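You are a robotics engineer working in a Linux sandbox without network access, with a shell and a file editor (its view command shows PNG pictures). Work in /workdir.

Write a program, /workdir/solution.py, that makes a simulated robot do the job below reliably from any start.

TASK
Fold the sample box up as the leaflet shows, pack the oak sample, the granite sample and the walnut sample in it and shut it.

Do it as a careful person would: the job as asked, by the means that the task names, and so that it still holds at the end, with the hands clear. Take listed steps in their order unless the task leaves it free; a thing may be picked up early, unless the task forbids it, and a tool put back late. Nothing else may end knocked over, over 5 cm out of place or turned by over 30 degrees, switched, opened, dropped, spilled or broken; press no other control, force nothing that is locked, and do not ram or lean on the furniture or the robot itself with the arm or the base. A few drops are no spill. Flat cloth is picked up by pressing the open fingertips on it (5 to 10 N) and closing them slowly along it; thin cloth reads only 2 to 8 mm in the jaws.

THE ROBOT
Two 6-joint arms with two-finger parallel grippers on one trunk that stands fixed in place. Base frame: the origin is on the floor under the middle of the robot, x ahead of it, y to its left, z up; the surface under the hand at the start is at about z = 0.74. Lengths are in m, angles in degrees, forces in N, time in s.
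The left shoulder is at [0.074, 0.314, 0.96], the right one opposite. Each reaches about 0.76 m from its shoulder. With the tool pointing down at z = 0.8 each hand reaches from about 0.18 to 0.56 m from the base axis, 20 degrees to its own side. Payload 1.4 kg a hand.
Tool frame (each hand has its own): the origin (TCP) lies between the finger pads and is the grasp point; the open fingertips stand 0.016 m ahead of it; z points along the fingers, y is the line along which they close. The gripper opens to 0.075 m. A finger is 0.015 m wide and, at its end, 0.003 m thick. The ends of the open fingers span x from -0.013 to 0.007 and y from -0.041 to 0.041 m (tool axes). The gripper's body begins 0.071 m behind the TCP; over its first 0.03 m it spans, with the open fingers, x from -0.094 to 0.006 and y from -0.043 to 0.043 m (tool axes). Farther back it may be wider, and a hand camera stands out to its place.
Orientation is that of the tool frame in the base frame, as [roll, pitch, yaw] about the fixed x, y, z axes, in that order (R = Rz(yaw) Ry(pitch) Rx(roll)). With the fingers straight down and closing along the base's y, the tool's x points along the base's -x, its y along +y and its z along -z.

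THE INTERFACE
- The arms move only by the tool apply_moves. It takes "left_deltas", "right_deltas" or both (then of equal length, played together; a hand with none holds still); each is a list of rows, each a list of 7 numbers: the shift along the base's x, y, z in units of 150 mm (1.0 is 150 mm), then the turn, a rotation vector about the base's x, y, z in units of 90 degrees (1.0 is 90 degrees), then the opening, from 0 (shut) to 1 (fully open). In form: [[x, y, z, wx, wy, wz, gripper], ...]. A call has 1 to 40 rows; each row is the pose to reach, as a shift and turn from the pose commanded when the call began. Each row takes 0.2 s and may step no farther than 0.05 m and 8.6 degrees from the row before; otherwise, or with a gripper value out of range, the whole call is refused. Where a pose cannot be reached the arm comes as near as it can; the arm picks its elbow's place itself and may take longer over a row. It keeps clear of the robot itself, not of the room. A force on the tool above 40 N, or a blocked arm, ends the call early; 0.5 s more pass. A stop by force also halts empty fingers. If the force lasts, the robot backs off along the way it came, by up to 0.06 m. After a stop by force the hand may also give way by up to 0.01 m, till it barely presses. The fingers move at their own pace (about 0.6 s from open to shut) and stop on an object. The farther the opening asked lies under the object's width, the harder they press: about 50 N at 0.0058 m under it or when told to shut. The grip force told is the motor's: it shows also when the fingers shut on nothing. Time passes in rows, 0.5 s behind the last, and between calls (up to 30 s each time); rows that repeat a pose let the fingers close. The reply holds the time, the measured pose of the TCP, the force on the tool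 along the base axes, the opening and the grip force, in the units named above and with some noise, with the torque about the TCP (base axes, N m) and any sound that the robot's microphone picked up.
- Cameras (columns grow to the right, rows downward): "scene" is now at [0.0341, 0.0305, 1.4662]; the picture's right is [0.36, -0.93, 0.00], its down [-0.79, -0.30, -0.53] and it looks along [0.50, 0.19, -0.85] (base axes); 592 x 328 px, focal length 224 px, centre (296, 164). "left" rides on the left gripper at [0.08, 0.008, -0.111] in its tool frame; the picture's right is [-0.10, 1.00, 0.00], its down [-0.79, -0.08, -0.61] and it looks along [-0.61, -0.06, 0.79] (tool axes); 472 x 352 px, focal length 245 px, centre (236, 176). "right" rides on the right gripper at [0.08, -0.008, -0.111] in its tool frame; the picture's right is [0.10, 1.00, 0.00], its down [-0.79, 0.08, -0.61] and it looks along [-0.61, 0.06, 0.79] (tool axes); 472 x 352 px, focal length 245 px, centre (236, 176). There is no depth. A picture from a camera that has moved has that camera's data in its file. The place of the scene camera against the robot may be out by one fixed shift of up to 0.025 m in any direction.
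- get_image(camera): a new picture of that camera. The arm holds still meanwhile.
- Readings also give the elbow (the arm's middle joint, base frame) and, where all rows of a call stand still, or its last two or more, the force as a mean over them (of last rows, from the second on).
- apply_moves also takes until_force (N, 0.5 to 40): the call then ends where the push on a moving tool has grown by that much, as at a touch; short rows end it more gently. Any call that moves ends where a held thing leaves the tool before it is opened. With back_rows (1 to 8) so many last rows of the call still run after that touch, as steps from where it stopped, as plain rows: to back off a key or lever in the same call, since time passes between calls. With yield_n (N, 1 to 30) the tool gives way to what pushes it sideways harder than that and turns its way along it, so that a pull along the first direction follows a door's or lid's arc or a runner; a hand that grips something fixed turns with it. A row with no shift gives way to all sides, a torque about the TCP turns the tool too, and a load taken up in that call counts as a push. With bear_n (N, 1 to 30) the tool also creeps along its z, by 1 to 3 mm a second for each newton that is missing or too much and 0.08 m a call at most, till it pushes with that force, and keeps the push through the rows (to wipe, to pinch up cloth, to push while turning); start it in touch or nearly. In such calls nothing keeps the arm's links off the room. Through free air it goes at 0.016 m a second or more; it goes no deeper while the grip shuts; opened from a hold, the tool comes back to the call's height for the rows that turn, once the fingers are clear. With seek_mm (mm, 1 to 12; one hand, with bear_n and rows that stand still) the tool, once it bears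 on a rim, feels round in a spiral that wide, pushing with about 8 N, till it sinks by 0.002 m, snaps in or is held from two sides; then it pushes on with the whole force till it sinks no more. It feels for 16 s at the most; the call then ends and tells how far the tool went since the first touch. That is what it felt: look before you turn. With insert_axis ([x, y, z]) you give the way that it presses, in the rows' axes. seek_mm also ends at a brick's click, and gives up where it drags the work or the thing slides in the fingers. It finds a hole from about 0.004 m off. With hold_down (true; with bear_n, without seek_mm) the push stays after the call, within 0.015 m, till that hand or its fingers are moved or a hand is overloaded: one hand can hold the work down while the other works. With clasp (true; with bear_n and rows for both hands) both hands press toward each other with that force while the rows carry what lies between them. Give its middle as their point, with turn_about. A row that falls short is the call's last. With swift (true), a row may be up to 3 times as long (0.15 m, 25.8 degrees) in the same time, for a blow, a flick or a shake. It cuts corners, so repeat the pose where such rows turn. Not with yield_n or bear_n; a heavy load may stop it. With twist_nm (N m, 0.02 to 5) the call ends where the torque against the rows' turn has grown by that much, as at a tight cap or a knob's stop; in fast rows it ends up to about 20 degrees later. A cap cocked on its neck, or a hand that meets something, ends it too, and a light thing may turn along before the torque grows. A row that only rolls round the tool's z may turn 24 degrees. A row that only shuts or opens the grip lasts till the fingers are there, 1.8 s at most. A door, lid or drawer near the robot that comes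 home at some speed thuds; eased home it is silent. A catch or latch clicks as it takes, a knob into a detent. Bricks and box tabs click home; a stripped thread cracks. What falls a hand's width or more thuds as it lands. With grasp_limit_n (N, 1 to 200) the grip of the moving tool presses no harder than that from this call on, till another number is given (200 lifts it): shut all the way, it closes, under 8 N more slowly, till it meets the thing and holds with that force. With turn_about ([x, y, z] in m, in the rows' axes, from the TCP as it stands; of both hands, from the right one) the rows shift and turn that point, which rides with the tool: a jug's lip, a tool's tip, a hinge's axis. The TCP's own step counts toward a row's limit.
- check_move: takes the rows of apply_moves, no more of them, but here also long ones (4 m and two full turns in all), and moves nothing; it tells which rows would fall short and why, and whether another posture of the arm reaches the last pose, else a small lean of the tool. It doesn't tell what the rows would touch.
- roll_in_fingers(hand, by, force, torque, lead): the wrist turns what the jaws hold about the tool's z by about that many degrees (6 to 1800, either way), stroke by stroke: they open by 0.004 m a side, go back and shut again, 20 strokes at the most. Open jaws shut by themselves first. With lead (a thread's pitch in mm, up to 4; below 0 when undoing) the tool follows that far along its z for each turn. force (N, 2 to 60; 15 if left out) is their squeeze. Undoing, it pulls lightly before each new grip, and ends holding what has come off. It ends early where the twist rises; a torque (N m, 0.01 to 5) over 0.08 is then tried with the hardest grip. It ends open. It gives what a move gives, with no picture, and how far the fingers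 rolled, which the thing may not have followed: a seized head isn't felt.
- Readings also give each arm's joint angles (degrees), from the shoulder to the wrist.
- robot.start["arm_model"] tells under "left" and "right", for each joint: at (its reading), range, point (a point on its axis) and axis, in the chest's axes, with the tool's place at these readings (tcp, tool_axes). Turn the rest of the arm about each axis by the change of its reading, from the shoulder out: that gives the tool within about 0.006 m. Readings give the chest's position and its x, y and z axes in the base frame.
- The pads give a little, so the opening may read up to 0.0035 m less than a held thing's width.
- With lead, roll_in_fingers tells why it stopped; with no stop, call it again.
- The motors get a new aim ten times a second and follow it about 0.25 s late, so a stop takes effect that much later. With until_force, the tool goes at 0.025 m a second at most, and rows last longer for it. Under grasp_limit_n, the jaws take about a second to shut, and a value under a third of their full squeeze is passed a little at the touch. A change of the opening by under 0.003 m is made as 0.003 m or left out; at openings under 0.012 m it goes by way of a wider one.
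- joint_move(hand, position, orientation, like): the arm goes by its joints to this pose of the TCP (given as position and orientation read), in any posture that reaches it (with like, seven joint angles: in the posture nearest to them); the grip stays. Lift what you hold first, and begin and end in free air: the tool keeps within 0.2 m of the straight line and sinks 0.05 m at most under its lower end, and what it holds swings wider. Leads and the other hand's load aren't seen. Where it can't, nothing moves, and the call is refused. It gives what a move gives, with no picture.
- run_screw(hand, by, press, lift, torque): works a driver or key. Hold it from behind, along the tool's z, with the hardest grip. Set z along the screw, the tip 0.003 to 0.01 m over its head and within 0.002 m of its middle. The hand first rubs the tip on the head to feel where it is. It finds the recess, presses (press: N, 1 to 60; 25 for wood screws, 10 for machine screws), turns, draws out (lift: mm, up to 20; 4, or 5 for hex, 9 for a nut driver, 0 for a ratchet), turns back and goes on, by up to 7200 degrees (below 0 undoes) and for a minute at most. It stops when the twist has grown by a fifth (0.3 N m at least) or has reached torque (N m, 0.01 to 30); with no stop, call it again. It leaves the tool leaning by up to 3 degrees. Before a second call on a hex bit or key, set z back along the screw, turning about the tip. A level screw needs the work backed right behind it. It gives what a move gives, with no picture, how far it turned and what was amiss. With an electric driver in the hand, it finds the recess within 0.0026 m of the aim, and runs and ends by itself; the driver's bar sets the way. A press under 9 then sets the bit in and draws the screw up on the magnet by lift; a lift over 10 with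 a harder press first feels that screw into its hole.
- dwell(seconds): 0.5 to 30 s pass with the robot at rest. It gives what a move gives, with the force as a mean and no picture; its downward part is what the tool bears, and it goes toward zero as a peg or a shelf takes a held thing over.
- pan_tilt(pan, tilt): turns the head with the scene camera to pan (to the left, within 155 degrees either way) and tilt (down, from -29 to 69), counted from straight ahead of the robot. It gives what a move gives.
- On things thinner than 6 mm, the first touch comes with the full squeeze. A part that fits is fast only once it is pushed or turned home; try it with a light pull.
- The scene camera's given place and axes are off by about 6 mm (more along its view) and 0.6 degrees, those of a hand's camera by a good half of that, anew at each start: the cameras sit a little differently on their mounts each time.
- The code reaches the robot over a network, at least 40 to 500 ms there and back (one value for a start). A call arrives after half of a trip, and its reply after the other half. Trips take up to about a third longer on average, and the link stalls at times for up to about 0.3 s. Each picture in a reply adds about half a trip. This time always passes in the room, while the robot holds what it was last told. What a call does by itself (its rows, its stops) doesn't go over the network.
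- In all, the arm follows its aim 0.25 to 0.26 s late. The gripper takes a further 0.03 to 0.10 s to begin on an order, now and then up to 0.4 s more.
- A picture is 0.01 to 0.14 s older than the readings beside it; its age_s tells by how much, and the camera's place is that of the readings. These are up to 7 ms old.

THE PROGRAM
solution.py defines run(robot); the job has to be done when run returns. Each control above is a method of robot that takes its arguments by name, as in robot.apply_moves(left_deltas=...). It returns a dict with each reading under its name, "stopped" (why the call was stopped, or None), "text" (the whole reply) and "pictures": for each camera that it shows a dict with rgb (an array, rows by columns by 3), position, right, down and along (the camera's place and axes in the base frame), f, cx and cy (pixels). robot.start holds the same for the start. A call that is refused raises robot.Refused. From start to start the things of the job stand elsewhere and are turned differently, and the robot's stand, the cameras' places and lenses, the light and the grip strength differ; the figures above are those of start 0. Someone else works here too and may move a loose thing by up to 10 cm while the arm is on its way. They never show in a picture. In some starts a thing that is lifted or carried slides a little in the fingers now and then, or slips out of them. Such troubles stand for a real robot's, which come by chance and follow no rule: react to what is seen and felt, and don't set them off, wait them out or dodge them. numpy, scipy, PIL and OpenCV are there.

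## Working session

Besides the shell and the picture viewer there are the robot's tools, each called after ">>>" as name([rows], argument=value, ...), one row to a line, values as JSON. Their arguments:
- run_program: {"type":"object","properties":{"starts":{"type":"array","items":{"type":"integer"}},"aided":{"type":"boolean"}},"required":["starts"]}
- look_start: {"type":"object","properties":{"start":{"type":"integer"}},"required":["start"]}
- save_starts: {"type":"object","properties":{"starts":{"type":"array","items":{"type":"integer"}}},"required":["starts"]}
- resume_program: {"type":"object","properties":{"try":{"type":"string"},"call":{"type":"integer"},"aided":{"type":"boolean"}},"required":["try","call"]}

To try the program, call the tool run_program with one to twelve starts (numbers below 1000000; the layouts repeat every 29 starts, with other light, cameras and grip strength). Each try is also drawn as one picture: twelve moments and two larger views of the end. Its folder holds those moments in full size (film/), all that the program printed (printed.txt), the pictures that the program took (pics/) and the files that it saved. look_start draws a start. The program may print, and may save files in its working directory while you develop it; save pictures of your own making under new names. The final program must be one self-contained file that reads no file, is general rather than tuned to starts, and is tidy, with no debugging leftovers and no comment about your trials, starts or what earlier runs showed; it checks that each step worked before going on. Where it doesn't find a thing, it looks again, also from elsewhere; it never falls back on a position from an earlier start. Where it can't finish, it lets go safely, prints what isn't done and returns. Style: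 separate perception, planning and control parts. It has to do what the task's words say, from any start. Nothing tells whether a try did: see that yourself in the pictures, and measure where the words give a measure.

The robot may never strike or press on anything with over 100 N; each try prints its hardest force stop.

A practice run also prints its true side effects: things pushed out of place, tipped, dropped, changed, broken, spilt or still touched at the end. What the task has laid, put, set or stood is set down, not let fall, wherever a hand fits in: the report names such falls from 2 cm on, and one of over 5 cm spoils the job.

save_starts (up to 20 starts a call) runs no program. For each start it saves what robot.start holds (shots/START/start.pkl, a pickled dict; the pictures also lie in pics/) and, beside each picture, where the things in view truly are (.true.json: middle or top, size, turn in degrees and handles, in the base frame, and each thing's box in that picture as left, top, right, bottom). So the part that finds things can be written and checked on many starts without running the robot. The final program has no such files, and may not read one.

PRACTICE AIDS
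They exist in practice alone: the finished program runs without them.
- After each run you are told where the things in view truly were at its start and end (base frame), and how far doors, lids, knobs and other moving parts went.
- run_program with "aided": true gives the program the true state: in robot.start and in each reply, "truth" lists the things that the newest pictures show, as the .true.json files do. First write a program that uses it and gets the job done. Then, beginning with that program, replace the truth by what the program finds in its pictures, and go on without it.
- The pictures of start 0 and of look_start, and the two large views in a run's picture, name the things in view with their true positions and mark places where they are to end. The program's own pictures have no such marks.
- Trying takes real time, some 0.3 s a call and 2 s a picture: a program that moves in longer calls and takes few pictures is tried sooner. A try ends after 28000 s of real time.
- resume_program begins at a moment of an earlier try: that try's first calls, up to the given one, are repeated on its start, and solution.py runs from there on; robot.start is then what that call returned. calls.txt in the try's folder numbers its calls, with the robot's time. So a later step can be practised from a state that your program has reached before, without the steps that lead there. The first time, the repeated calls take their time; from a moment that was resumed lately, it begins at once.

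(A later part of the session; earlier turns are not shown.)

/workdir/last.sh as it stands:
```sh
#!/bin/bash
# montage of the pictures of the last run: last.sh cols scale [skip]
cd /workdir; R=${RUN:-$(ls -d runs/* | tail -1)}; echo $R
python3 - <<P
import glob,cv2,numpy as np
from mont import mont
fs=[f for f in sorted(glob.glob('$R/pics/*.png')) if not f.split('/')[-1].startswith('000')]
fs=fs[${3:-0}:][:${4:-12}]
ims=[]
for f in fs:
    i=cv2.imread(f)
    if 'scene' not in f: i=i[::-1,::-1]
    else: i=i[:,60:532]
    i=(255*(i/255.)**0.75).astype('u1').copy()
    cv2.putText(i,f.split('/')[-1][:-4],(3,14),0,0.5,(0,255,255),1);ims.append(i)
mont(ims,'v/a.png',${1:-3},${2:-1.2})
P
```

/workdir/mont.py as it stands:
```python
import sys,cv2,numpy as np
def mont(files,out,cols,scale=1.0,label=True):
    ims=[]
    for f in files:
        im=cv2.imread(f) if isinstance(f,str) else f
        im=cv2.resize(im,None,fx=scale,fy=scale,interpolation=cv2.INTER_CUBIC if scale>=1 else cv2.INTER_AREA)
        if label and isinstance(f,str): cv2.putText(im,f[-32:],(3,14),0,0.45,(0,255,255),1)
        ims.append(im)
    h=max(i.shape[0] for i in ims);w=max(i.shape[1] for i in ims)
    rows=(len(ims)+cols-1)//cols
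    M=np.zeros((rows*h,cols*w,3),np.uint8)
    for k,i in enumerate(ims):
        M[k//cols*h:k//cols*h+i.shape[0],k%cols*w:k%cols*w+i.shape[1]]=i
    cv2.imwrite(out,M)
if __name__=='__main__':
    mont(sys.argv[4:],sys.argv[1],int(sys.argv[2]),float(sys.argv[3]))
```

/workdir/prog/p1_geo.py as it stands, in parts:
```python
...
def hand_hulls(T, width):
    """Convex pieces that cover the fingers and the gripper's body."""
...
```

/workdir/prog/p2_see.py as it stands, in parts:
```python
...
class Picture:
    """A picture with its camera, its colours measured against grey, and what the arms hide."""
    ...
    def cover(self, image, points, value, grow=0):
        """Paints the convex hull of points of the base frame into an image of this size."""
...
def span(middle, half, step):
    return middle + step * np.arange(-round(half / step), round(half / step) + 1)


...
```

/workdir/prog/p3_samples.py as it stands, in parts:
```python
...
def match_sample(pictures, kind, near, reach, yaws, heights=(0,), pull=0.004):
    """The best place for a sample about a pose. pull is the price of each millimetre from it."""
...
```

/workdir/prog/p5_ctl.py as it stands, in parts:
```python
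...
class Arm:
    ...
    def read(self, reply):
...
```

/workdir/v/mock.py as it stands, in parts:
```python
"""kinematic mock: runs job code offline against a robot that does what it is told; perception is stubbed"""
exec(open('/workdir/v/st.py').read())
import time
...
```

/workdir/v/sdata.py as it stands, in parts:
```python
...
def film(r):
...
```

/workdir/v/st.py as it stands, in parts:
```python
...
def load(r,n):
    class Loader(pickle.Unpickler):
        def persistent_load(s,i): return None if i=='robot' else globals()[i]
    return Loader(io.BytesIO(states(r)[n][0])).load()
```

View /workdir/runs/082_start17/film.png

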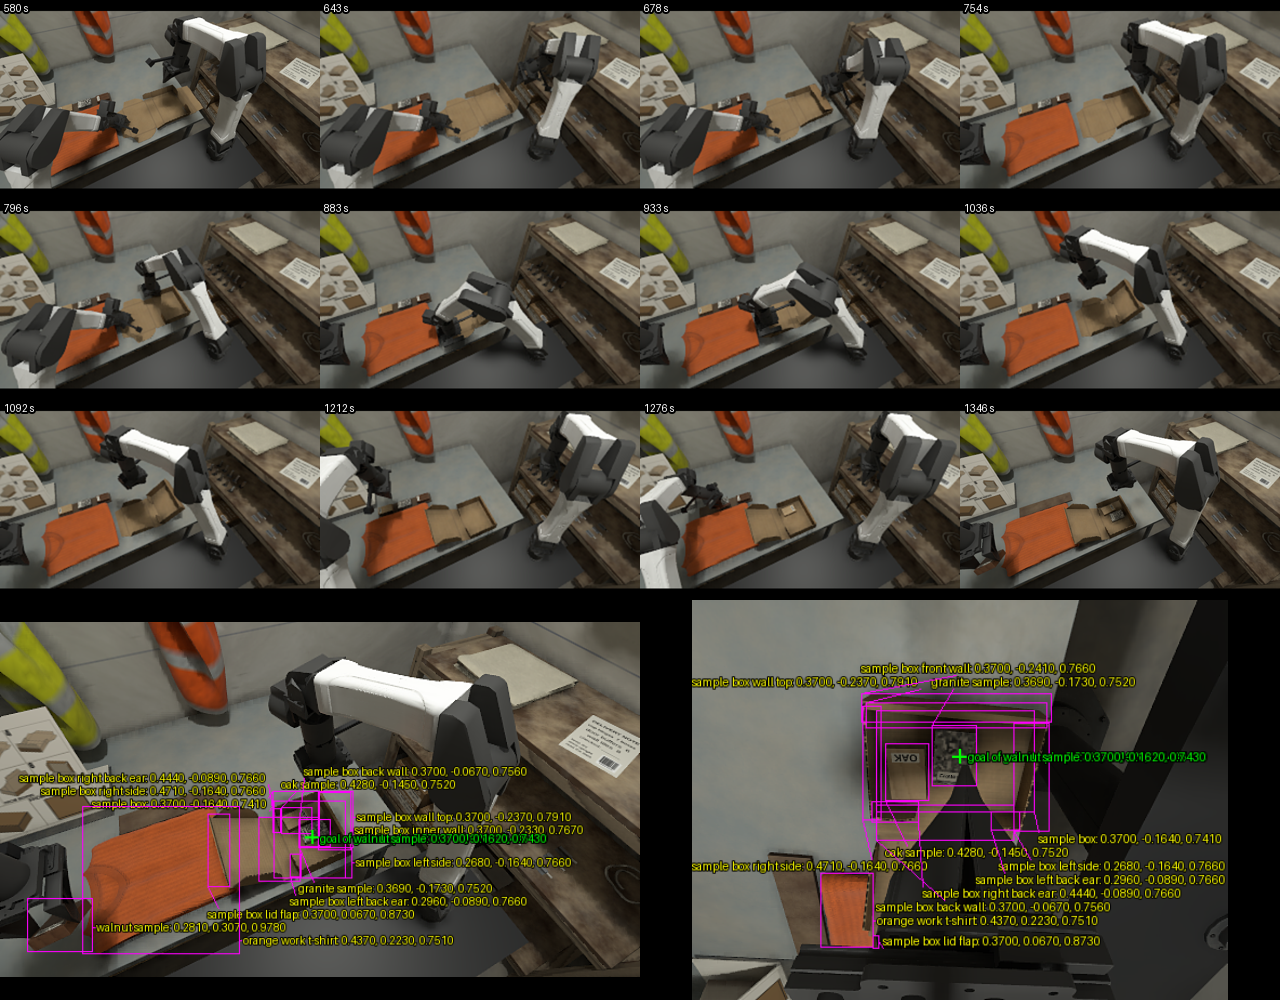

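```bash
cd /workdir && cut -c1-190 runs/082_start17/log.txt | head -150
```

```text
[732] STEP 10 packing the oak sample 950s
[736]   sample oak r190 0.59 at [615.  282.5   9. ] 1.7s oak off [ 2.  -6.4  0. ] 2
[739]   sample oak r30 0.60 at [615.4 290.    9. ] 0.6s oak off [2.4 1.1 0. ] -1
[742]   sample wood r24 0.64 at [613.1 291.3   9. ] 0.1s oak off [0.  2.5 0. ] -1
[743]     l tip [ 458 -261   42] err [ 2  1 -3] [ 1 -1  0] F [ 1 10  0] w70/70 
[744]     l tip [ 458 -259   14] err [ 2  2 -3] [ 1 -1  0] F [0 0 2] w70/70 
[745]     l tip [ 458 -259   15] err [ 2  2 -2] [ 1 -1  0] F [-1 -3  3] w50/0 
[746]     l tip [ 457 -237   66] err [  1   5 -11] [ 2 -1  0] F [ 0 -9 -2] w50/0 
[749]   hover 119 0.63 [-1.  -1.5 -0.2]
[750]     l tip [ 12 -57  27] err [ 1  1 -3] [0 0 0] F [6 5 1] w50/0 
[751]     l tip [ 11 -57   8] err [ 1  1 -3] [0 0 0] F [-5 -5  6] w50/0 
[752]     l tip [  9 -58  10] err [-1  0 -1] [0 1 0] F [ 0 -1  2] w58/58 
[753]     l tip [ 38 -41 107] err [ 1 -3 -3] [0 0 0] F [-8 -8  0] w58/58 
[757]   sample wood r30 0.54 at [ 409.6 -146.3    3. ] 0.1s oak off [ 1.6 -1.2 -0. ] -2
[757] STEP 11 packing the granite sample 1104s
[761]   sample stone r190 0.62 at [615.3 176.    9. ] 2.0s gra off [ 1.3 -6.8  0. ] -3
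[764]   sample stone r30 0.62 at [611.3 181.   15. ] 0.5s gra off [-2.7 -1.9  6. ] -3
[767]   sample stone r24 0.68 at [612.4 179.7  15. ] 0.0s gra off [-1.6 -3.2  6. ] -1
[768]     l tip [ 345 -259   51] err [1 2 0] [0 0 0] F [ 1 10  1] w71/70 
[769]     l tip [ 344 -259   22] err [ 0  2 -1] [0 0 0] F [1 3 2] w71/70 
[770]     l tip [ 345 -261   23] err [1 0 0] [ 0 -1  0] F [ 1 -3  3] w50/0 
[771]     l tip [ 351 -232   68] err [  4   8 -15] [ 2 -1  1] F [ 0 -8 -3] w50/0 
[774]   hover 85 0.51 [-0.7 -4.3 -0.3]
[775]     l tip [ 0 -5 31] err [ 1 -1  0] [0 0 0] F [-1 -1 -1] w50/0 
[776]     l tip [-3 -5 13] err [-1 -1  2] [0 0 0] F [4 3 7] w50/0 
[777]     l tip [-4 -5 15] err [-2 -1  3] [0 0 0] F [2 0 1] w58/58 
[778]     l tip [ 24   8 117] err [-2 -5  5] [-1  1  0] F [-7 -5  0] w58/58 
[782]   sample stone r30 0.52 at [ 355.4 -173.     3. ] 0.1s gra off [-0.7  0.1 -0. ] 1
[782] STEP 12 packing the walnut sample 1212s
[786]   sample wood r190 0.80 at [606.8  71.4   9. ] 1.5s wal off [-1.2 -3.5  0. ] -4
[789]   sample wood r30 0.63 at [604.1  76.   15. ] 0.6s wal off [-4.   1.1  6. ] -1
[792]   sample wood r24 0.73 at [605.2  74.8  15. ] 0.1s wal off [-2.8 -0.1  6. ] 1
[793]     l tip [ 239 -251   50] err [ 0  2 -2] [0 0 0] F [2 9 0] w67/67 
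[794]     l tip [ 239 -251   19] err [ 0  3 -4] [0 0 0] F [1 3 1] w67/67 
[795]     l tip [ 240 -252   19] err [ 1  1 -5] [0 0 0] F [ 0 -2  2] w50/0 
[796]     l tip [ 248 -233   75] err [ 3  1 -8] [ 1 -1  0] F [-2 -7 -2] w50/0 
[799]   hover 56 0.39 [ 1.9 -2.1  0. ]
[806]   track 501 0.79 0.2s
[806] look at 0.356 -0.165 90 off [-0.6 -1. ] -0.3 t0 FE+ 85/90 FE- 85/90
[807] check: left hand would fall short: row 6, 8, 9, 10, 11, 12, 13, 14, 15, 16, 17, 18, 19, 20, 21, 22, 23, 24 (row 6: the arm would meet the other arm; short by
[808] check: left hand would fall short: row 6, 7, 8, 9, 10, 11, 12, 13, 14, 15, 16, 17, 18, 19, 20, 21, 22, 23, 24 (row 6: the arm would meet the other arm; short
[809] check: left hand would fall short: row 8, 9, 10, 11, 12, 13, 14, 15, 16, 17, 18, 19, 20, 21, 22, 23, 24 (row 8: the arm would meet the other arm; short by 0.
[810] check: left hand would fall short: row 6, 7, 8, 9, 10, 11, 12, 13, 14, 15, 16, 17, 18, 19, 20, 21, 22, 23, 24 (row 6: the arm would meet the other arm; short
[811] check: left hand would fall short: row 6, 7, 8, 9, 10, 11, 12, 13, 14, 15, 16, 17, 18, 19, 20, 21, 22, 23, 24 (row 6: the arm would meet the other arm; short
[812] check: left hand would fall short: row 6, 7, 8, 9, 10, 11, 12, 13, 14, 15, 16, 17, 18, 19, 20, 21, 22, 23 (row 6: the arm would meet the other arm; short by 
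[813] check: left hand would fall short: row 6, 7, 8, 9, 10, 11, 12, 13, 14, 15, 16, 17, 18, 19, 20, 21, 22, 23, 24 (row 6: the arm would meet the other arm; short
[814] check: left hand would fall short: row 6, 7, 8, 9, 10, 11, 12, 13, 14, 15, 16, 17, 18, 19, 20, 21, 22, 23, 24 (row 6: the arm would meet the other arm; short
[815] check: left hand would fall short: row 6, 7, 8, 9, 10, 11, 12, 13, 14, 15, 16, 17, 18, 19, 20, 21, 22, 23, 24 (row 6: the arm would meet the other arm; short
[816] check: left hand would fall short: row 6, 7, 8, 9, 10, 11, 12, 13, 14, 15, 16, 17, 18, 19, 20, 21, 22, 23, 24 (row 6: the arm would meet the other arm; short
[817] check: left hand would fall short: row 8, 9, 10, 11, 12, 13, 14, 15, 16, 17, 18, 19, 20, 21, 22, 23 (row 8: the arm would meet the other arm; short by 0.022 
[818] check: left hand would fall short: row 6, 7, 8, 9, 10, 11, 12, 13, 14, 15, 16, 17, 18, 19, 20, 21, 22, 23 (row 6: the arm would meet the other arm; short by 
[819] check: left hand would fall short: row 5, 6, 7, 8, 9, 10, 11, 12, 13, 14, 15, 16, 17, 18, 19, 20, 21, 22, 23, 24 (row 5: the arm would meet the other arm; sh
[820] check: left hand would fall short: row 8, 9, 10, 11, 12, 13, 14, 15, 16, 17, 18, 19, 20, 21, 22, 23 (row 8: the arm would meet the other arm; short by 0.043 
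[821] check: left hand would fall short: row 10, 11, 22, 23, 24 (row 10: the arm would meet the other arm; short by 0.011 m and 0.0 degrees; another posture of the
[822] check: left hand would fall short: row 6, 7, 8, 9, 10, 11, 12, 13, 14, 15, 16, 17, 18, 19, 20, 21, 22, 23, 24 (row 6: the arm would meet the other arm; short
[823] check: left hand would fall short: row 5, 6, 7, 8, 9, 10, 11, 12, 13, 14, 15, 16, 17, 18, 19, 20, 21, 22, 23, 24 (row 5: the arm would meet the other arm; sh
[824] check: left hand would fall short: row 6, 7, 8, 9, 10, 11, 12, 13, 14, 15, 16, 17, 18, 19, 20, 21, 22, 23, 24 (row 6: the arm would meet the other arm; short
[825] check: left hand would fall short: row 5, 6, 7, 8, 9, 10, 11, 12, 13, 14, 15, 16, 17, 18, 19, 20, 21, 22, 23, 24 (row 5: the arm would meet the other arm; sh
[826] check: left hand would fall short: row 5, 6, 7, 8, 9, 10, 11, 12, 13, 14, 15, 16, 17, 18, 19, 20, 21, 22, 23, 24 (row 5: the arm would meet the other arm; sh
[827] check: left hand would fall short: row 8, 9, 10, 11, 12, 13, 14, 15, 16, 17, 18, 19, 20, 21, 22, 23 (row 8: the arm would meet the other arm; short by 0.02 m
[828] check: left hand would fall short: row 6, 7, 8, 9, 10, 11, 12, 13, 14, 15, 16, 17, 18, 19, 20, 21, 22, 23 (row 6: the arm would meet the other arm; short by 
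[829] check: left hand would fall short: row 10, 11, 22, 23, 24 (row 10: the arm would meet the other arm; short by 0.006 m and 0.0 degrees; another posture of the
[830] check: left hand would fall short: row 5, 6, 7, 8, 9, 10, 11, 12, 13, 14, 15, 16, 17, 18, 19, 20, 21, 22, 23, 24 (row 5: the arm would meet the other arm; sh
[831] check: left hand would fall short: row 10, 11, 12, 13, 14, 15, 16, 17, 18, 19, 20, 21, 22 (row 10: the arm would meet the other arm; short by 0.02 m and 1.0 
[832] check: left hand would fall short: row 6, 7, 8, 9, 10, 11, 12, 13, 14, 15, 16, 17, 18, 19, 20, 21, 22, 23 (row 6: the arm would meet the other arm; short by 
[833] check: left hand would fall short: row 5, 6, 7, 8, 9, 10, 11, 12, 13, 14, 15, 16, 17, 18, 19, 20, 21, 22, 23, 24 (row 5: the arm would meet the other arm; sh
[834] check: left hand would fall short: row 6, 7, 8, 9, 10, 11, 12, 13, 14, 15, 16, 17, 18, 19, 20, 21, 22, 23, 24 (row 6: the arm would meet the other arm; short
[835] check: left hand would fall short: row 5, 6, 7, 8, 9, 10, 11, 12, 13, 14, 15, 16, 17, 18, 19, 20, 21, 22, 23, 24 (row 5: the arm would meet the other arm; sh
[836] check: left hand would fall short: row 6, 7, 8, 9, 10, 11, 12, 13, 14, 15, 16, 17, 18, 19, 20, 21, 22, 23 (row 6: the arm would meet the other arm; short by 
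[837] check: left hand would fall short: row 5, 6, 7, 8, 9, 10, 11, 12, 13, 14, 15, 16, 17, 18, 19, 20, 21, 22, 23, 24 (row 5: the arm would meet the other arm; sh
[838] check: left hand would fall short: row 10, 11, 12, 13, 14, 15, 16, 17, 18, 19, 20, 21, 22 (row 10: the arm would meet the other arm; short by 0.017 m and 1.0
[839] check: left hand would fall short: row 6, 7, 8, 9, 10, 11, 12, 13, 14, 15, 16, 17, 18, 19, 20, 21, 22, 23 (row 6: the arm would meet the other arm; short by 
[840] check: left hand would fall short: row 6, 7, 8, 9, 10, 11, 12, 13, 14, 15, 16, 17, 18, 19, 20, 21, 22, 23 (row 6: the arm would meet the other arm; short by 
[841] check: left hand would fall short: row 6, 7, 8, 9, 10, 11, 12, 13, 14, 15, 16, 17, 18, 19, 20, 21, 22, 23 (row 6: the arm would meet the other arm; short by 
[842] check: left hand would fall short: row 5, 6, 7, 8, 9, 10, 11, 12, 13, 14, 15, 16, 17, 18, 19, 20, 21, 22, 23, 24 (row 5: the arm would meet the other arm; sh
[843] check: left hand would fall short: row 6, 7, 11, 12, 21, 22, 23 (row 6: the arm would meet the other arm; short by 0.067 m and 11.0 degrees; another posture 
[844] check: left hand would fall short: row 5, 6, 7, 8, 9, 10, 11, 12, 13, 14, 15, 16, 17, 18, 19, 20, 21, 22, 23, 24 (row 5: the arm would meet the other arm; sh
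[845] check: left hand would fall short: row 10, 11, 21, 22, 23 (row 10: the arm would meet the other arm; short by 0.009 m and 0.0 degrees; another posture of the
[846] check: left hand would fall short: row 6, 7, 8, 9, 10, 11, 12, 13, 14, 15, 16, 17, 18, 19, 20, 21, 22, 23 (row 6: the arm would meet the other arm; short by 
[847] check: left hand would fall short: row 6, 7, 8, 9, 10, 11, 12, 13, 14, 15, 16, 17, 18, 19, 20, 21, 22, 23, 24 (row 6: the arm would meet the other arm; short
[848] check: left hand would fall short: row 6, 7, 8, 9, 10, 11, 12, 13, 14, 15, 16, 17, 18, 19, 20, 21, 22, 23, 24 (row 6: the arm would meet the other arm; short
[849] check: left hand would fall short: row 6, 7, 8, 9, 10, 11, 12, 13, 14, 15, 16, 17, 18, 19, 20, 21, 22, 23, 24 (row 6: the arm would meet the other arm; short
[850] check: left hand would fall short: row 6, 7, 8, 9, 10, 11, 12, 13, 14, 15, 16, 17, 18, 19, 20, 21, 22, 23, 24 (row 6: the arm would meet the other arm; short
[851] check: left hand would fall short: row 6, 7, 8, 9, 10, 11, 12, 13, 14, 15, 16, 17, 18, 19, 20, 21, 22, 23, 24 (row 6: the arm would meet the other arm; short
[852] check: left hand would fall short: row 6, 7, 8, 9, 10, 11, 12, 13, 14, 15, 16, 17, 18, 19, 20, 21, 22, 23, 24 (row 6: the arm would meet the other arm; short
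[853] check: left hand would fall short: row 6, 7, 8, 9, 10, 11, 12, 13, 14, 15, 16, 17, 18, 19, 20, 21, 22, 23, 24 (row 6: the arm would meet the other arm; short
[854] check: left hand would fall short: row 6, 7, 8, 9, 10, 11, 12, 13, 14, 15, 16, 17, 18, 19, 20, 21, 22, 23, 24 (row 6: the arm would meet the other arm; short
[855] check: left hand would fall short: row 6, 7, 8, 9, 10, 11, 12, 13, 14, 15, 16, 17, 18, 19, 20, 21, 22, 23, 24 (row 6: the arm would meet the other arm; short
[856] check: left hand would fall short: row 6, 8, 9, 10, 11, 12, 13, 14, 15, 16, 17, 18, 19, 20, 21, 22, 23, 24 (row 6: the arm would meet the other arm; short by
[857] check: left hand would fall short: row 6, 7, 8, 9, 10, 11, 12, 13, 14, 15, 16, 17, 18, 19, 20, 21, 22, 23, 24 (row 6: the arm would meet the other arm; short
[858] check: left hand would fall short: row 6, 7, 8, 9, 10, 11, 12, 13, 14, 15, 16, 17, 18, 19, 20, 21, 22, 23, 24 (row 6: the arm would meet the other arm; short
[859] check: left hand would fall short: row 6, 7, 8, 9, 10, 11, 12, 13, 14, 15, 16, 17, 18, 19, 20, 21, 22, 23, 24 (row 6: the arm would meet the other arm; short
[860] check: left hand would fall short: row 6, 7, 8, 9, 10, 11, 12, 13, 14, 15, 16, 17, 18, 19, 20, 21, 22, 23, 24 (row 6: the arm would meet the other arm; short
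[861] check: left hand would fall short: row 6, 7, 8, 9, 10, 11, 12, 13, 14, 15, 16, 17, 18, 19, 20, 21, 22, 23, 24 (row 6: the arm would meet the other arm; short
[862] check: left hand would fall short: row 6, 7, 8, 9, 10, 11, 12, 13, 14, 15, 16, 17, 18, 19, 20, 21, 22, 23, 24 (row 6: the arm would meet the other arm; short
[863] check: left hand would fall short: row 8, 9, 10, 11, 12, 13, 14, 15, 16, 17, 18, 19, 20, 21, 22, 23, 24 (row 8: the arm would meet the other arm; short by 0.
[864] check: left hand would fall short: row 6, 7, 8, 9, 10, 11, 12, 13, 14, 15, 16, 17, 18, 19, 20, 21, 22, 23, 24 (row 6: the arm would meet the other arm; short
[865] check: left hand would fall short: row 6, 7, 8, 9, 10, 11, 12, 13, 14, 15, 16, 17, 18, 19, 20, 21, 22, 23, 24 (row 6: the arm would meet the other arm; short
[866] check: left hand would fall short: row 6, 7, 8, 9, 10, 11, 12, 13, 14, 15, 16, 17, 18, 19, 20, 21, 22, 23, 24 (row 6: the arm would meet the other arm; short
[867] check: left hand would fall short: row 6, 7, 8, 9, 10, 11, 12, 13, 14, 15, 16, 17, 18, 19, 20, 21, 22, 23, 24 (row 6: the arm would meet the other arm; short
[868] check: left hand would fall short: row 6, 7, 8, 9, 10, 11, 12, 13, 14, 15, 16, 17, 18, 19, 20, 21, 22, 23, 24 (row 6: the arm would meet the other arm; short
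[869] check: left hand would fall short: row 6, 7, 8, 9, 10, 11, 12, 13, 14, 15, 16, 17, 18, 19, 20, 21, 22, 23, 24 (row 6: the arm would meet the other arm; short
[870] check: left hand would fall short: row 6, 7, 8, 9, 10, 11, 12, 13, 14, 15, 16, 17, 18, 19, 20, 21, 22, 23, 24 (row 6: the arm would meet the other arm; short
[871] check: left hand would fall short: row 6, 7, 8, 9, 10, 11, 12, 13, 14, 15, 16, 17, 18, 19, 20, 21, 22, 23, 24 (row 6: the arm would meet the other arm; short
[872] check: left hand would fall short: row 6, 7, 8, 9, 10, 11, 12, 13, 14, 15, 16, 17, 18, 19, 20, 21, 22, 23, 24 (row 6: the arm would meet the other arm; short
[873] check: left hand would fall short: row 6, 7, 8, 9, 10, 11, 12, 13, 14, 15, 16, 17, 18, 19, 20, 21, 22, 23, 24 (row 6: the arm would meet the other arm; short
[874] check: left hand would fall short: row 6, 7, 8, 9, 10, 11, 12, 13, 14, 15, 16, 17, 18, 19, 20, 21, 22, 23, 24 (row 6: the arm would meet the other arm; short
[875] check: left hand would fall short: row 6, 7, 8, 9, 10, 11, 12, 13, 14, 15, 16, 17, 18, 19, 20, 21, 22, 23, 24 (row 6: the arm would meet the other arm; short
[876] check: left hand would fall short: row 6, 7, 8, 9, 10, 11, 12, 13, 14, 15, 16, 17, 18, 19, 20, 21, 22, 23, 24 (row 6: the arm would meet the other arm; short
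[877] check: left hand would fall short: row 6, 7, 8, 9, 10, 11, 12, 13, 14, 15, 16, 17, 18, 19, 20, 21, 22, 23, 24 (row 6: the arm would meet the other arm; short
[878] check: left hand would fall short: row 6, 7, 8, 9, 10, 11, 12, 13, 14, 15, 16, 17, 18, 19, 20, 21, 22, 23, 24 (row 6: the arm would meet the other arm; short
[879] check: left hand would fall short: row 6, 7, 8, 9, 10, 11, 12, 13, 14, 15, 16, 17, 18, 19, 20, 21, 22, 23, 24 (row 6: the arm would meet the other arm; short
[880] check: left hand would fall short: row 6, 7, 8, 9, 10, 11, 12, 13, 14, 15, 16, 17, 18, 19, 20, 21, 22, 23, 24 (row 6: the arm would meet the other arm; short
[881] check: left hand would fall short: row 6, 7, 8, 9, 10, 11, 12, 13, 14, 15, 16, 17, 18, 19, 20, 21, 22, 23, 24 (row 6: the arm would meet the other arm; short
[882] check: left hand would fall short: row 6, 7, 8, 9, 10, 11, 12, 13, 14, 15, 16, 17, 18, 19, 20, 21, 22, 23, 24 (row 6: the arm would meet the other arm; short
[883] check: left hand would fall short: row 6, 7, 8, 9, 10, 11, 12, 13, 14, 15, 16, 17, 18, 19, 20, 21, 22, 23, 24 (row 6: the arm would meet the other arm; short
[884] check: left hand would fall short: row 6, 7, 8, 9, 10, 11, 12, 13, 14, 15, 16, 17, 18, 19, 20, 21, 22, 23, 24 (row 6: the arm would meet the other arm; short
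[885] check: left hand would fall short: row 6, 7, 8, 9, 10, 11, 12, 13, 14, 15, 16, 17, 18, 19, 20, 21, 22, 23, 24 (row 6: the arm would meet the other arm; short
[886] check: left hand would fall short: row 6, 7, 8, 9, 10, 11, 12, 13, 14, 15, 16, 17, 18, 19, 20, 21, 22, 23, 24 (row 6: the arm would meet the other arm; short
[887] check: left hand would fall short: row 6, 7, 8, 9, 10, 11, 12, 13, 14, 15, 16, 17, 18, 19, 20, 21, 22, 23, 24 (row 6: the arm would meet the other arm; short
[888] check: left hand would fall short: row 6, 7, 8, 9, 10, 11, 12, 13, 14, 15, 16, 17, 18, 19, 20, 21, 22, 23, 24 (row 6: the arm would meet the other arm; short
[889] check: left hand would fall short: row 6, 7, 8, 9, 10, 11, 12, 13, 14, 15, 16, 17, 18, 19, 20, 21, 22, 23, 24 (row 6: the arm would meet the other arm; short
[890] check: left hand would fall short: row 6, 7, 8, 9, 10, 11, 12, 13, 14, 15, 16, 17, 18, 19, 20, 21, 22, 23, 24 (row 6: the arm would meet the other arm; short
[890] TROUBLE the left hand cannot get there ['pack:1981', 'put_in:1966', 'approach:1703', 'choose:1567']
[890] GAVE UP in 12 the left hand cannot get there
[890] {'apply_moves': [42, 362.1], 'check_move': [100, 44.9], 'get_image': [16, 8.3]}
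```

```bash
cd /workdir && cat v/ed.py v/st.py && cat prog/p2_see.py
```

```text
def sub(f,a,b,n=1):
    s=open(f).read();assert s.count(a)>=1,(f,a);open(f,'w').write(s.replace(a,b) if n==0 else s.replace(a,b,n))
def between(f,a,b,new):
    s=open(f).read();i=s.index(a);k=s.index(b,i);open(f,'w').write(s[:i]+new+s[k:])
g,se,sa,pl,c,j=['/workdir/prog/'+n for n in ('p1_geo.py','p2_see.py','p3_samples.py','p4_plan.py','p5_ctl.py','p6_job.py')]
"""load a checkpointed job offline"""
import pickle,glob,io,sys
for f in sorted(glob.glob('/workdir/prog/p*.py')): exec(open(f).read())
np.set_printoptions(precision=1,suppress=True,linewidth=170)
def states(r): return pickle.load(open(glob.glob(f'/workdir/runs/{r}*/states.pkl')[0],'rb'))
def load(r,n):
    class Loader(pickle.Unpickler):
        def persistent_load(s,i): return None if i=='robot' else globals()[i]
    return Loader(io.BytesIO(states(r)[n][0])).load()
# ---------------------------------------------------------------------------------------------
# Perception
# ---------------------------------------------------------------------------------------------

class Picture:
    """A picture with its camera, its colours measured against grey, and what the arms hide."""

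    def __init__(self, shot, grey=None):
        self.f, self.centre = shot['f'], np.array([shot['cx'], shot['cy']]) - 0.5
        self.T = from_axes(shot['position'], [shot['right'], shot['down'], shot['along']])
        self.spread = np.array([1.2] * 3 + [0.2] * 3)
        rgb = cv2.GaussianBlur(shot['rgb'].astype('f4'), (0, 0), 0.7) + 3
        self.light = np.log(rgb.mean(2))
        colour = np.log(rgb[..., :1] / rgb[..., 1:])
        if grey is None:
            bright = colour[self.light > np.percentile(self.light, 40)]
            low, high = np.percentile(bright[:, 1], [10, 35])
            grey = bright[(bright[:, 1] >= low) & (bright[:, 1] <= high)].mean(0)
        self.grey = grey
        self.red, self.warm = (colour - grey).transpose(2, 0, 1).copy()
        self.brown = np.maximum(self.warm - 5.5 * np.maximum(self.red - 0.4, 0), -0.1)
        self.free = np.ones_like(self.light)

    def error(self, true_camera):
        """The camera's shift in the base frame and its turn on its mount."""
        return true_camera[:3, 3] - self.T[:3, 3], self.T[:3, :3].T @ true_camera[:3, :3]

    def correct(self, error):
        self.T = pose(error[0]) @ self.T @ pose(R=error[1])
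        self.spread = np.array([2] * 3 + [0.2] * 3)

    def pixels(self, points):
        """Pixels of points given in the camera's frame."""
        return points[..., :2] / np.maximum(points[..., 2:], 0.01) * self.f + self.centre

    def rays(self, pixels):
        return np.c_[(pixels - self.centre) / self.f, np.ones(len(pixels))]

    def cover(self, image, points, value, grow=0):
        """Paints the convex hull of points of the base frame into an image of this size."""
        points = apply(inverse(self.T), points)
        if points[:, 2].max() > 0.02:
            hull = cv2.convexHull(np.round(self.pixels(points).clip(-9e3, 9e3)).astype('i4'))
            cv2.fillConvexPoly(image, hull, value)
            if grow:
                cv2.polylines(image, [hull], True, value, 2 * grow)

    def card(self):
        """1 where the colour is that of card, -1 where it is not, 0 where the view is barred."""
        return np.clip((self.brown - 0.26) / 0.12, -1, 1) * self.free

    def overhead(self, image, xs, ys, plane=pose([0, 0, TABLE])):
        """An image of this size resampled on a grid in a plane; 0 outside the view."""
        R, origin = (inverse(self.T) @ plane)[:3, :2], apply(inverse(self.T), plane[:3, 3])
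        points = origin + xs[:, None, None] * R[:, 0] + ys[:, None] * R[:, 1]
        at = self.pixels(points).clip(-9e3, 9e3).astype('f4')
        return cv2.remap(image.astype('f4'), at[..., 0], at[..., 1], cv2.INTER_LINEAR)


def read(image, pixels):
    return map_coordinates(image, [pixels[..., 1], pixels[..., 0]], order=1, mode='nearest')


def span(middle, half, step):
    return middle + step * np.arange(-round(half / step), round(half / step) + 1)


# --- the bench ---

Bench = namedtuple('Bench', 'front right shirt')


def find_bench(picture):
    """The x of the table's front edge, the y of its right edge and of the shirt's right edge."""
    step = 0.004
    xs, ys = span(0.45, 0.4, step), span(-0.15, 0.65, step)
    orange = picture.overhead((picture.red > 0.5) * picture.free, xs, ys, up(on_table(0, 0), 15)) > 0.5
    count, labels, stats, _ = cv2.connectedComponentsWithStats(orange.astype('u1'))
    if count < 2 or stats[1:, 4].max() * step ** 2 < 0.02:
        return None
    rows, columns = np.nonzero(labels == 1 + stats[1:, 4].argmax())
    shirt, near = ys[int(np.percentile(columns, 1))], int(np.percentile(rows, 1))
    light, warm, free = (picture.overhead(image, xs, ys)
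                         for image in (picture.light, picture.warm, picture.free))
    bare = (free > 0.99) & (warm < 0.2)

    def first_edge(axis, start, rows):
        """The first line of the grid below start along which bare table meets the dark."""
        def beside(image, by):
            return np.roll(image, -by, axis)[rows]

        known = beside(bare, 2) & (beside(free, -2) > 0.99)
        dark = (known & (beside(light, 2) - beside(light, -2) > 0.15)).sum(1 - axis)
        lines = np.nonzero((dark * step > 0.12) & (dark > 0.4 * known.sum(1 - axis)))[0]
        lines = lines[(lines < start) & (lines > 3)]
        return int(np.median(lines[lines > lines.max() - 5])) if len(lines) else None

    front = first_edge(0, near + 3, slice(None))
    right = first_edge(1, np.searchsorted(ys, shirt - 0.3), slice(near, None))
    return None if front is None or right is None else Bench(xs[front], ys[right], shirt)


# --- the box ---

def make_rim():
    """Points along the panels' edges: place, direction, panel and whether on its own crease."""
    def on_crease(ends, panel):
        return np.abs(np.cross(ends - panel.about, panel.axis)).max() < 0.2

    rows = []
    for i, (name, panel) in enumerate(PANELS.items()):
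        points = OUTLINES[i] * 1000
        for ends in np.stack([points, np.roll(points, -1, 0)], 1):
            if not any(on_crease(ends, p) for p in PANELS.values() if p.parent == name):
                way = ends[1] - ends[0]
                count = int(np.linalg.norm(way) // 5)
                rows += [[*(ends[0] + way * (k + 0.5) / count) / 1000, *unit(way), i,
                          on_crease(ends, panel)] for k in range(count)]
    rows = np.array(rows)
    return rows[:, :3] * [1, 1, 0], rows[:, 3:6], rows[:, 6].astype(int), rows[:, 7] > 0


RIM_POINT, RIM_WAY, RIM_PANEL, RIM_CREASE = make_rim()
ALL_PANELS = np.ones(len(NAMES), bool)
Edges = namedtuple('Edges', 'pixel normal point panel bare')
Fit = namedtuple('Fit', 'box cameras doubt found share')


def depths(placed, rays):
    """How far along each ray each panel lies; infinite where the ray misses it."""
    out = np.full((len(placed), len(rays)), np.inf)
    for i, T in enumerate(placed):
        origin, ways = -T[:3, 3] @ T[:3, :3], rays @ T[:3, :3]
        t = (CARD / 2000 - origin[2]) / np.where(np.abs(ways[:, 2]) < 1e-9, 1e-9, ways[:, 2])
        hit = (origin + t[:, None] * ways)[:, None] - OUTLINES[i]
        side = np.roll(OUTLINES[i], -1, 0) - OUTLINES[i]
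        inside = (hit[..., 0] * side[:, 1] >= hit[..., 1] * side[:, 0]).all(1) & (t > 0)
        out[i, inside] = t[inside]
    return out


def visible_edges(picture, camera, box, panels):
    """The rim points of the chosen panels that stand out against what lies behind them."""
    placed = inverse(camera) @ frames(box)
    folded = np.array([abs(box.angles.get(name, 0)) > 30 for name in NAMES])
    chosen = panels[RIM_PANEL] & (folded[RIM_PANEL] | ~RIM_CREASE)
    panel = RIM_PANEL[chosen]
    R = placed[panel, :3, :3]
    point = np.einsum('nij,nj->ni', R, RIM_POINT[chosen]) + placed[panel, :3, 3]
    way, face = np.einsum('nij,nj->ni', R, RIM_WAY[chosen]), R[:, :, 2]
    across = np.cross(point, way)
    across *= np.where((across * np.cross(face, way)).sum(1) < 0, -1, 1)[:, None]
    point = point + face * np.where((across * face).sum(1) > 0, 0.003, 0.0007)[:, None]
    normal = across[:, :2] / np.linalg.norm(across[:, :2], axis=1)[:, None]
    pixel = picture.pixels(point)
    ok = (point[:, 2] > 0.03) & (np.abs(pixel - picture.centre) < picture.centre - 5).all(1)
    ok &= read(picture.free, pixel) > 0.99
    pixel, normal, point, panel = pixel[ok], normal[ok], point[ok], panel[ok]
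    before, behind = depths(placed, point), depths(placed, picture.rays(pixel + 4 * normal))
    before[panel, np.arange(len(panel))] = np.inf
    ok = (before.min(0) > 0.985) & (np.abs(behind - point[:, 2]).min(0) > 0.008)
    return Edges(pixel[ok], normal[ok], point[ok], panel[ok], np.isinf(behind.min(0))[ok])


def contrast(picture, edges, steps):
    """How well an edge shows at so many pixels beside each point: 1 is just enough."""
    normal = edges.normal[:, None]
    at = edges.pixel[:, None] + steps[:, None] * normal
    inside, outside = at - 1.3 * normal, at + 1.3 * normal
    colour = (read(picture.brown, inside) - read(picture.brown, outside)) / 0.12
    shade = np.abs(read(picture.light, inside) - read(picture.light, outside)) / 0.1
    return np.where(edges.bare[:, None], colour, shade) * (read(picture.free, at) > 0.99)


def misses(picture, edges, reach):
    """How many pixels beside each point the edge is seen, and whether one is seen."""
    steps = np.arange(-reach - 0.5, reach + 0.6, 0.5)
    strength = contrast(picture, edges, steps)
    best = (np.minimum(strength, 4) * (1 - 0.4 * (steps / reach) ** 2)).argmax(1)
    best = np.clip(best, 1, len(steps) - 2)
    a, b, c = (strength[np.arange(len(best)), best + k] for k in (-1, 0, 1))
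    fraction = np.clip(0.5 * (a - c) / np.minimum(a - 2 * b + c, -1e-6), -1.5, 1.5)
    return steps[best] + 0.5 * fraction, (b > 1) & (a > 0) & (c > 0)


def fit_edges(pictures, box, loose, slack, reaches, panels=ALL_PANELS):
    """Fits the box's pose, its angles and the cameras to the edges seen.

    slack tells how far the pose may be out, loose the same for the angles that may be.
    """
    first_camera = 6 + len(NAMES)
    spread = np.r_[slack, [loose.get(name, 1e-3) for name in NAMES],
                   np.ravel([p.spread for p in pictures])]
    x = np.zeros(len(spread))

    def unpack():
        angles = {name: box.angles.get(name, 0) + d for name, d in zip(NAMES, x[6:])}
        cameras = [p.T @ nudge(d) for p, d in zip(pictures, x[first_camera:].reshape(-1, 6))]
        return Box(box.pose @ nudge(x[:6]), angles), cameras

    for reach in reaches:
        now, cameras = unpack()
        rows, wanted, trust, tried = [], [], [], 0
        for j, (picture, camera) in enumerate(zip(pictures, cameras)):
            placed, root = inverse(camera) @ frames(now), inverse(camera) @ now.pose
            edges = visible_edges(picture, camera, now, panels)
            miss, seen = misses(picture, edges, reach)
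            P, n = edges.point, edges.normal
            g = np.c_[n, -(n * P[:, :2]).sum(1) / P[:, 2]] * picture.f / P[:, 2:]
            J = np.zeros((len(P), len(x)))
            J[:, :3] = g @ root[:3, :3] / 1000
            J[:, 3:6] = np.radians(np.cross(P - root[:3, 3], g) @ root[:3, :3])
            for i, (T, panel) in enumerate(zip(placed, PANELS.values())):
                moment = np.cross(P - apply(T, np.array(panel.about) / 1000), g)
                J[:, 6 + i] = np.radians(moment @ T[:3, :3] @ panel.axis) * MOVES_WITH[edges.panel, i]
            column = first_camera + 6 * j
            J[:, column:column + 6] = -np.c_[g / 1000, np.radians(np.cross(P, g))]
            rows.append(J[seen])
            wanted.append(miss[seen])
            trust.append(np.where(edges.bare, 1, 0.4)[seen])
            tried += len(P)
        J, miss, trust = map(np.concatenate, (rows, wanted, trust))
        change = np.zeros(len(x))
        for _ in range(6):
            left = miss - J @ change
            weight = trust / (1 + (left / max(0.5, reach / 5)) ** 2) / max(0.7, reach / 2) ** 2
            H = J.T @ (weight[:, None] * J) + np.diag(spread ** -2.0)
            change = np.linalg.solve(H, J.T @ (weight * miss) - x / spread ** 2)
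        x = x + change
    found = int((np.abs(left) < 1.2).sum())
    return Fit(*unpack(), np.linalg.inv(H), found, found / max(tried, 1))


def match_outline(pictures, box, reach, yaws, unsure={}):
    """Slides and turns the box's silhouette over the table to where card is seen.

    unsure gives the range of angles that are not known; what these panels sweep is left out.
    """
    step, half = 0.004, 0.36
    x, y = box.pose[:2, 3]
    xs, ys = span(x, half + reach / 1000, step), span(y, half + reach / 1000, step)
    seen = [p.overhead(p.card(), xs, ys) for p in pictures]
    moved = MOVES_WITH[:, [name in unsure for name in NAMES]].any(1)
    firm = list(itertools.compress(corners(box), ~moved))
    swept = [points for name, (low, high) in unsure.items() for angle in np.linspace(low, high, 5)
             for points in itertools.compress(corners(bent(box, {name: angle})), moved)]
    size = 2 * round(half / step) + 1
    moves = (xs - x)[size // 2:-(size // 2)]
    cost = 2000 * (moves[:, None] ** 2 + moves ** 2)

    def shadow(polygons, turned, eye):
        image = np.zeros((size, size), 'u1')
        for points in polygons:
            rays = apply(turned, points) - eye
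            ground = eye + rays * (TABLE - eye[2]) / np.minimum(rays[:, 2:], -0.02)
            cells = (ground[:, 1::-1] - [y, x]) / step + size // 2
            cv2.fillConvexPoly(image, np.round(cells * 16).astype('i4'), 1, shift=4)
        return image

    best = (-np.inf, box.pose)
    for yaw in yaws:
        turned, score = box.pose @ turn(Z, yaw) @ inverse(box.pose), -cost
        for picture, card in zip(pictures, seen):
            eye = picture.T[:3, 3]
            inside = shadow(firm, turned, eye)
            fringe = cv2.dilate(inside, np.ones((9, 9))) > inside | shadow(swept, turned, eye)
            score = score + cv2.matchTemplate(card, inside.astype('f4') - fringe, cv2.TM_CCORR)
        i, j = np.unravel_index(score.argmax(), score.shape)
        if score[i, j] > best[0]:
            best = (score[i, j], pose([moves[i], moves[j], 0]) @ turned @ box.pose)
    return Box(best[1], box.angles)


def agreement(pictures, box, hinge):
    """How well the panels that move with a hinge agree with the edges and the card seen."""
    placed, score = frames(box), 0
    for picture in pictures:
        edges = visible_edges(picture, picture.T, box, MOVES_WITH[:, NAMES.index(hinge)])
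        strength = contrast(picture, edges, np.arange(-1.5, 1.6, 0.75)).max(1, initial=0)
        score += (np.clip(strength, 0, 2) - 0.8).sum()
        covered = np.zeros_like(picture.light)
        for T, outline in zip(placed, OUTLINES):
            picture.cover(covered, apply(T, outline), 1)
        score += (covered * picture.card()).sum() / 25
    return score


def refit_box(pictures, box, slack, reaches, unsure=(), panels=ALL_PANELS):
    """Fits the box, standing on the table, to the edges near where they are expected."""
    loose = {name: 1.5 for name in NAMES if abs(box.angles.get(name, 0)) > 8}
    loose.update(dict.fromkeys(unsure, 6))
    fit = fit_edges(pictures, box, loose, [slack, slack, 0.3, 0.1, 0.1, slack / 3], reaches, panels)
    level = on_table(*fit.box.pose[:2, 3], heading(fit.box.pose[:, 0]))
    return fit._replace(box=Box(level, fit.box.angles))


def track_box(pictures, box, unsure={}, reach=120):
    """Finds the box anew near where it was, and the unsure angles within their ranges."""
    firm = ~MOVES_WITH[:, [name in unsure for name in NAMES]].any(1)
    box = match_outline(pictures, box, reach, span(0, reach / 4, 3), unsure)
    box = match_outline(pictures, box, 12, span(0, 2, 1), unsure)
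    box = refit_box(pictures, box, 6, (8, 5, 3), panels=firm).box
    for hinge, (low, high) in unsure.items():
        angles = np.arange(low, high + 1, 1.5 if hinge in ('floor', 'back', 'lid') else 3)
        scores = [agreement(pictures, bent(box, {hinge: angle}), hinge) for angle in angles]
        box = bent(box, {hinge: angles[np.argmax(scores)]})
    return refit_box(pictures, box, 6, (4, 3, 2, 2), unsure)


def convincing(fit):
    return fit.found > 50 and fit.share > 0.5


def find_box(picture, angles, unsure={}):
    """Searches the whole table for the box."""
    box = Box(on_table(0.45, -0.2), angles)
    return match_outline([picture], box, 300, range(0, 360, 4), unsure)


# --- calibration ---

ARM_SPREAD = np.r_[0.7, 0.7, 1, 2.5, 2.5, 2.5, [5] * 3, [0.4] * 3, [3.5] * 3, [0.4] * 3]


def fit_camera(picture, box, reach):
    """Where a camera truly is, from its view of the box."""
    picture = copy.copy(picture)
    for slide, yaws in ((reach, span(0, 9, 3)), (12, span(0, 2, 1))):
        seen = match_outline([picture], box, slide, yaws)
        picture.T = box.pose @ inverse(seen.pose) @ picture.T
    picture.spread = np.array([20] * 3 + [4] * 3)
    return fit_edges([picture], box, {}, [1e-3] * 6, (20, 12, 8, 5, 3, 2, 2))


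def find_finger_ends(pictures):
    """The pixels of the two open fingertips, which stay put while the background changes."""
    image = np.exp(np.percentile([p.light for p in pictures], 70, axis=0)).astype('f4')
    half, zoom, ends = 20, 6, []
    for near in pictures[0].pixels(apply(inverse(pictures[0].mount), FINGER_ENDS)):
        window = np.array([[1 / zoom, 0, near[0] - half], [0, 1 / zoom, near[1] - half]])
        patch = cv2.warpAffine(image, window, (2 * half * zoom,) * 2,
                               flags=cv2.WARP_INVERSE_MAP | cv2.INTER_CUBIC)
        dark = patch < (np.median(patch[:6 * zoom]) + np.percentile(patch[-5 * zoom:], 15)) / 2
        labels = cv2.connectedComponents(dark.astype('u1'))[1]
        rows, columns = np.nonzero(labels == np.bincount(labels[-1], dark[-1]).argmax())
        end = columns[rows <= rows.min() + 2 * zoom].mean(), rows.min()
        ends.append(np.array(end) / zoom + near - half)
    return np.array(ends)


def calibrate_arm(chain, pictures, box, slack):
    """Offsets of the joints, the stand and the camera, from the hand's pictures of the box.

    Returns them with the box as the corrected arm sees it, or None if the pictures disagree.
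    """
    views = []
    for picture in pictures:
        fit = fit_camera(picture, box, 80)
        if convincing(fit):
            doubt = fit.doubt[-6:, -6:] + np.diag([0.7] * 3 + [0.15] * 3) ** 2
            views.append((picture, inverse(box.pose) @ fit.cameras[0],
                          np.linalg.cholesky(np.linalg.inv(doubt)).T))
    if len(views) < 5:
        return None
    ends, first = find_finger_ends(pictures), pictures[0]
    spread = np.r_[ARM_SPREAD, slack, slack, slack / 5]

    def placed(x):
        return box.pose @ nudge([x[18], x[19], 0, 0, 0, x[20]])

    def residuals(x):
        arm, mount = chain.corrected(x), nudge(x[12:18])
        cameras = [weight @ offset(inverse(arm.forward(p.q)[0] @ p.mount @ mount) @ placed(x) @ seen)
                   for p, seen, weight in views]
        fingers = first.pixels(apply(inverse(first.mount @ mount), FINGER_ENDS)) - ends
        return np.r_[np.ravel(cameras), fingers.ravel() / 0.4, x / spread]

    best = least_squares(residuals, np.zeros(21), loss='soft_l1', f_scale=2)
    errors = np.sqrt((best.fun[:6 * len(views)].reshape(-1, 6) ** 2).mean(1))
    if (errors < 2.5).sum() < max(5, 0.7 * len(views)):
        return None
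    return best.x[:18], Box(placed(best.x), box.angles)
```

```bash
cd /workdir && cat > v/s5.py <<'P'
exec(open('/workdir/v/st.py').read())
import sys
F=pickle.load(open(glob.glob(f'/workdir/runs/{sys.argv[1]}*/film.pkl')[0],'rb'))
job=load(sys.argv[1],782)
def pic(f):
    p=Picture(f['raw'],f['grey']);p.T=f['T']
    for (T,w,joints),name in zip(f['hands'],('left','right')):
        for hull in hand_hulls(T,w*1000): p.cover(p.free,hull,0,3)
    return p
for i,f in enumerate(F):
    for n,kind,near,reach,S in f.get('samples',[]):
        if n==2:
            ps=[pic(x) for x in F[i-1:i+1]]
            print(f['n'],kind,[round(float(match_sample(ps,kind,near,30,span(0,6,3),[h],0).score),2) for h in range(-9,25,3)])
P
python3 v/s5.py 082; ./last.sh 4 0.8 0 16 >/dev/null; ls runs/082*/pics | tail -20
```

```text
739 oak [0.58, 0.59, 0.6, 0.62, 0.61, 0.6, 0.59, 0.59, 0.57, 0.55, 0.53, 0.49]
764 stone [0.56, 0.58, 0.6, 0.62, 0.62, 0.63, 0.61, 0.58, 0.54, 0.49, 0.46, 0.42]
789 wood [0.51, 0.54, 0.57, 0.61, 0.62, 0.65, 0.62, 0.57, 0.47, 0.3, 0.18, 0.15]
823_left.json
823_left.png
826_left.json
826_left.png
834_left.json
834_left.png
842_right.json
842_right.png
846_left.json
846_left.png
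849_left.json
849_left.png
852_left.json
852_left.png
859_left.json
859_left.png
863_right.json
863_right.png
866_right.json
866_right.png
```

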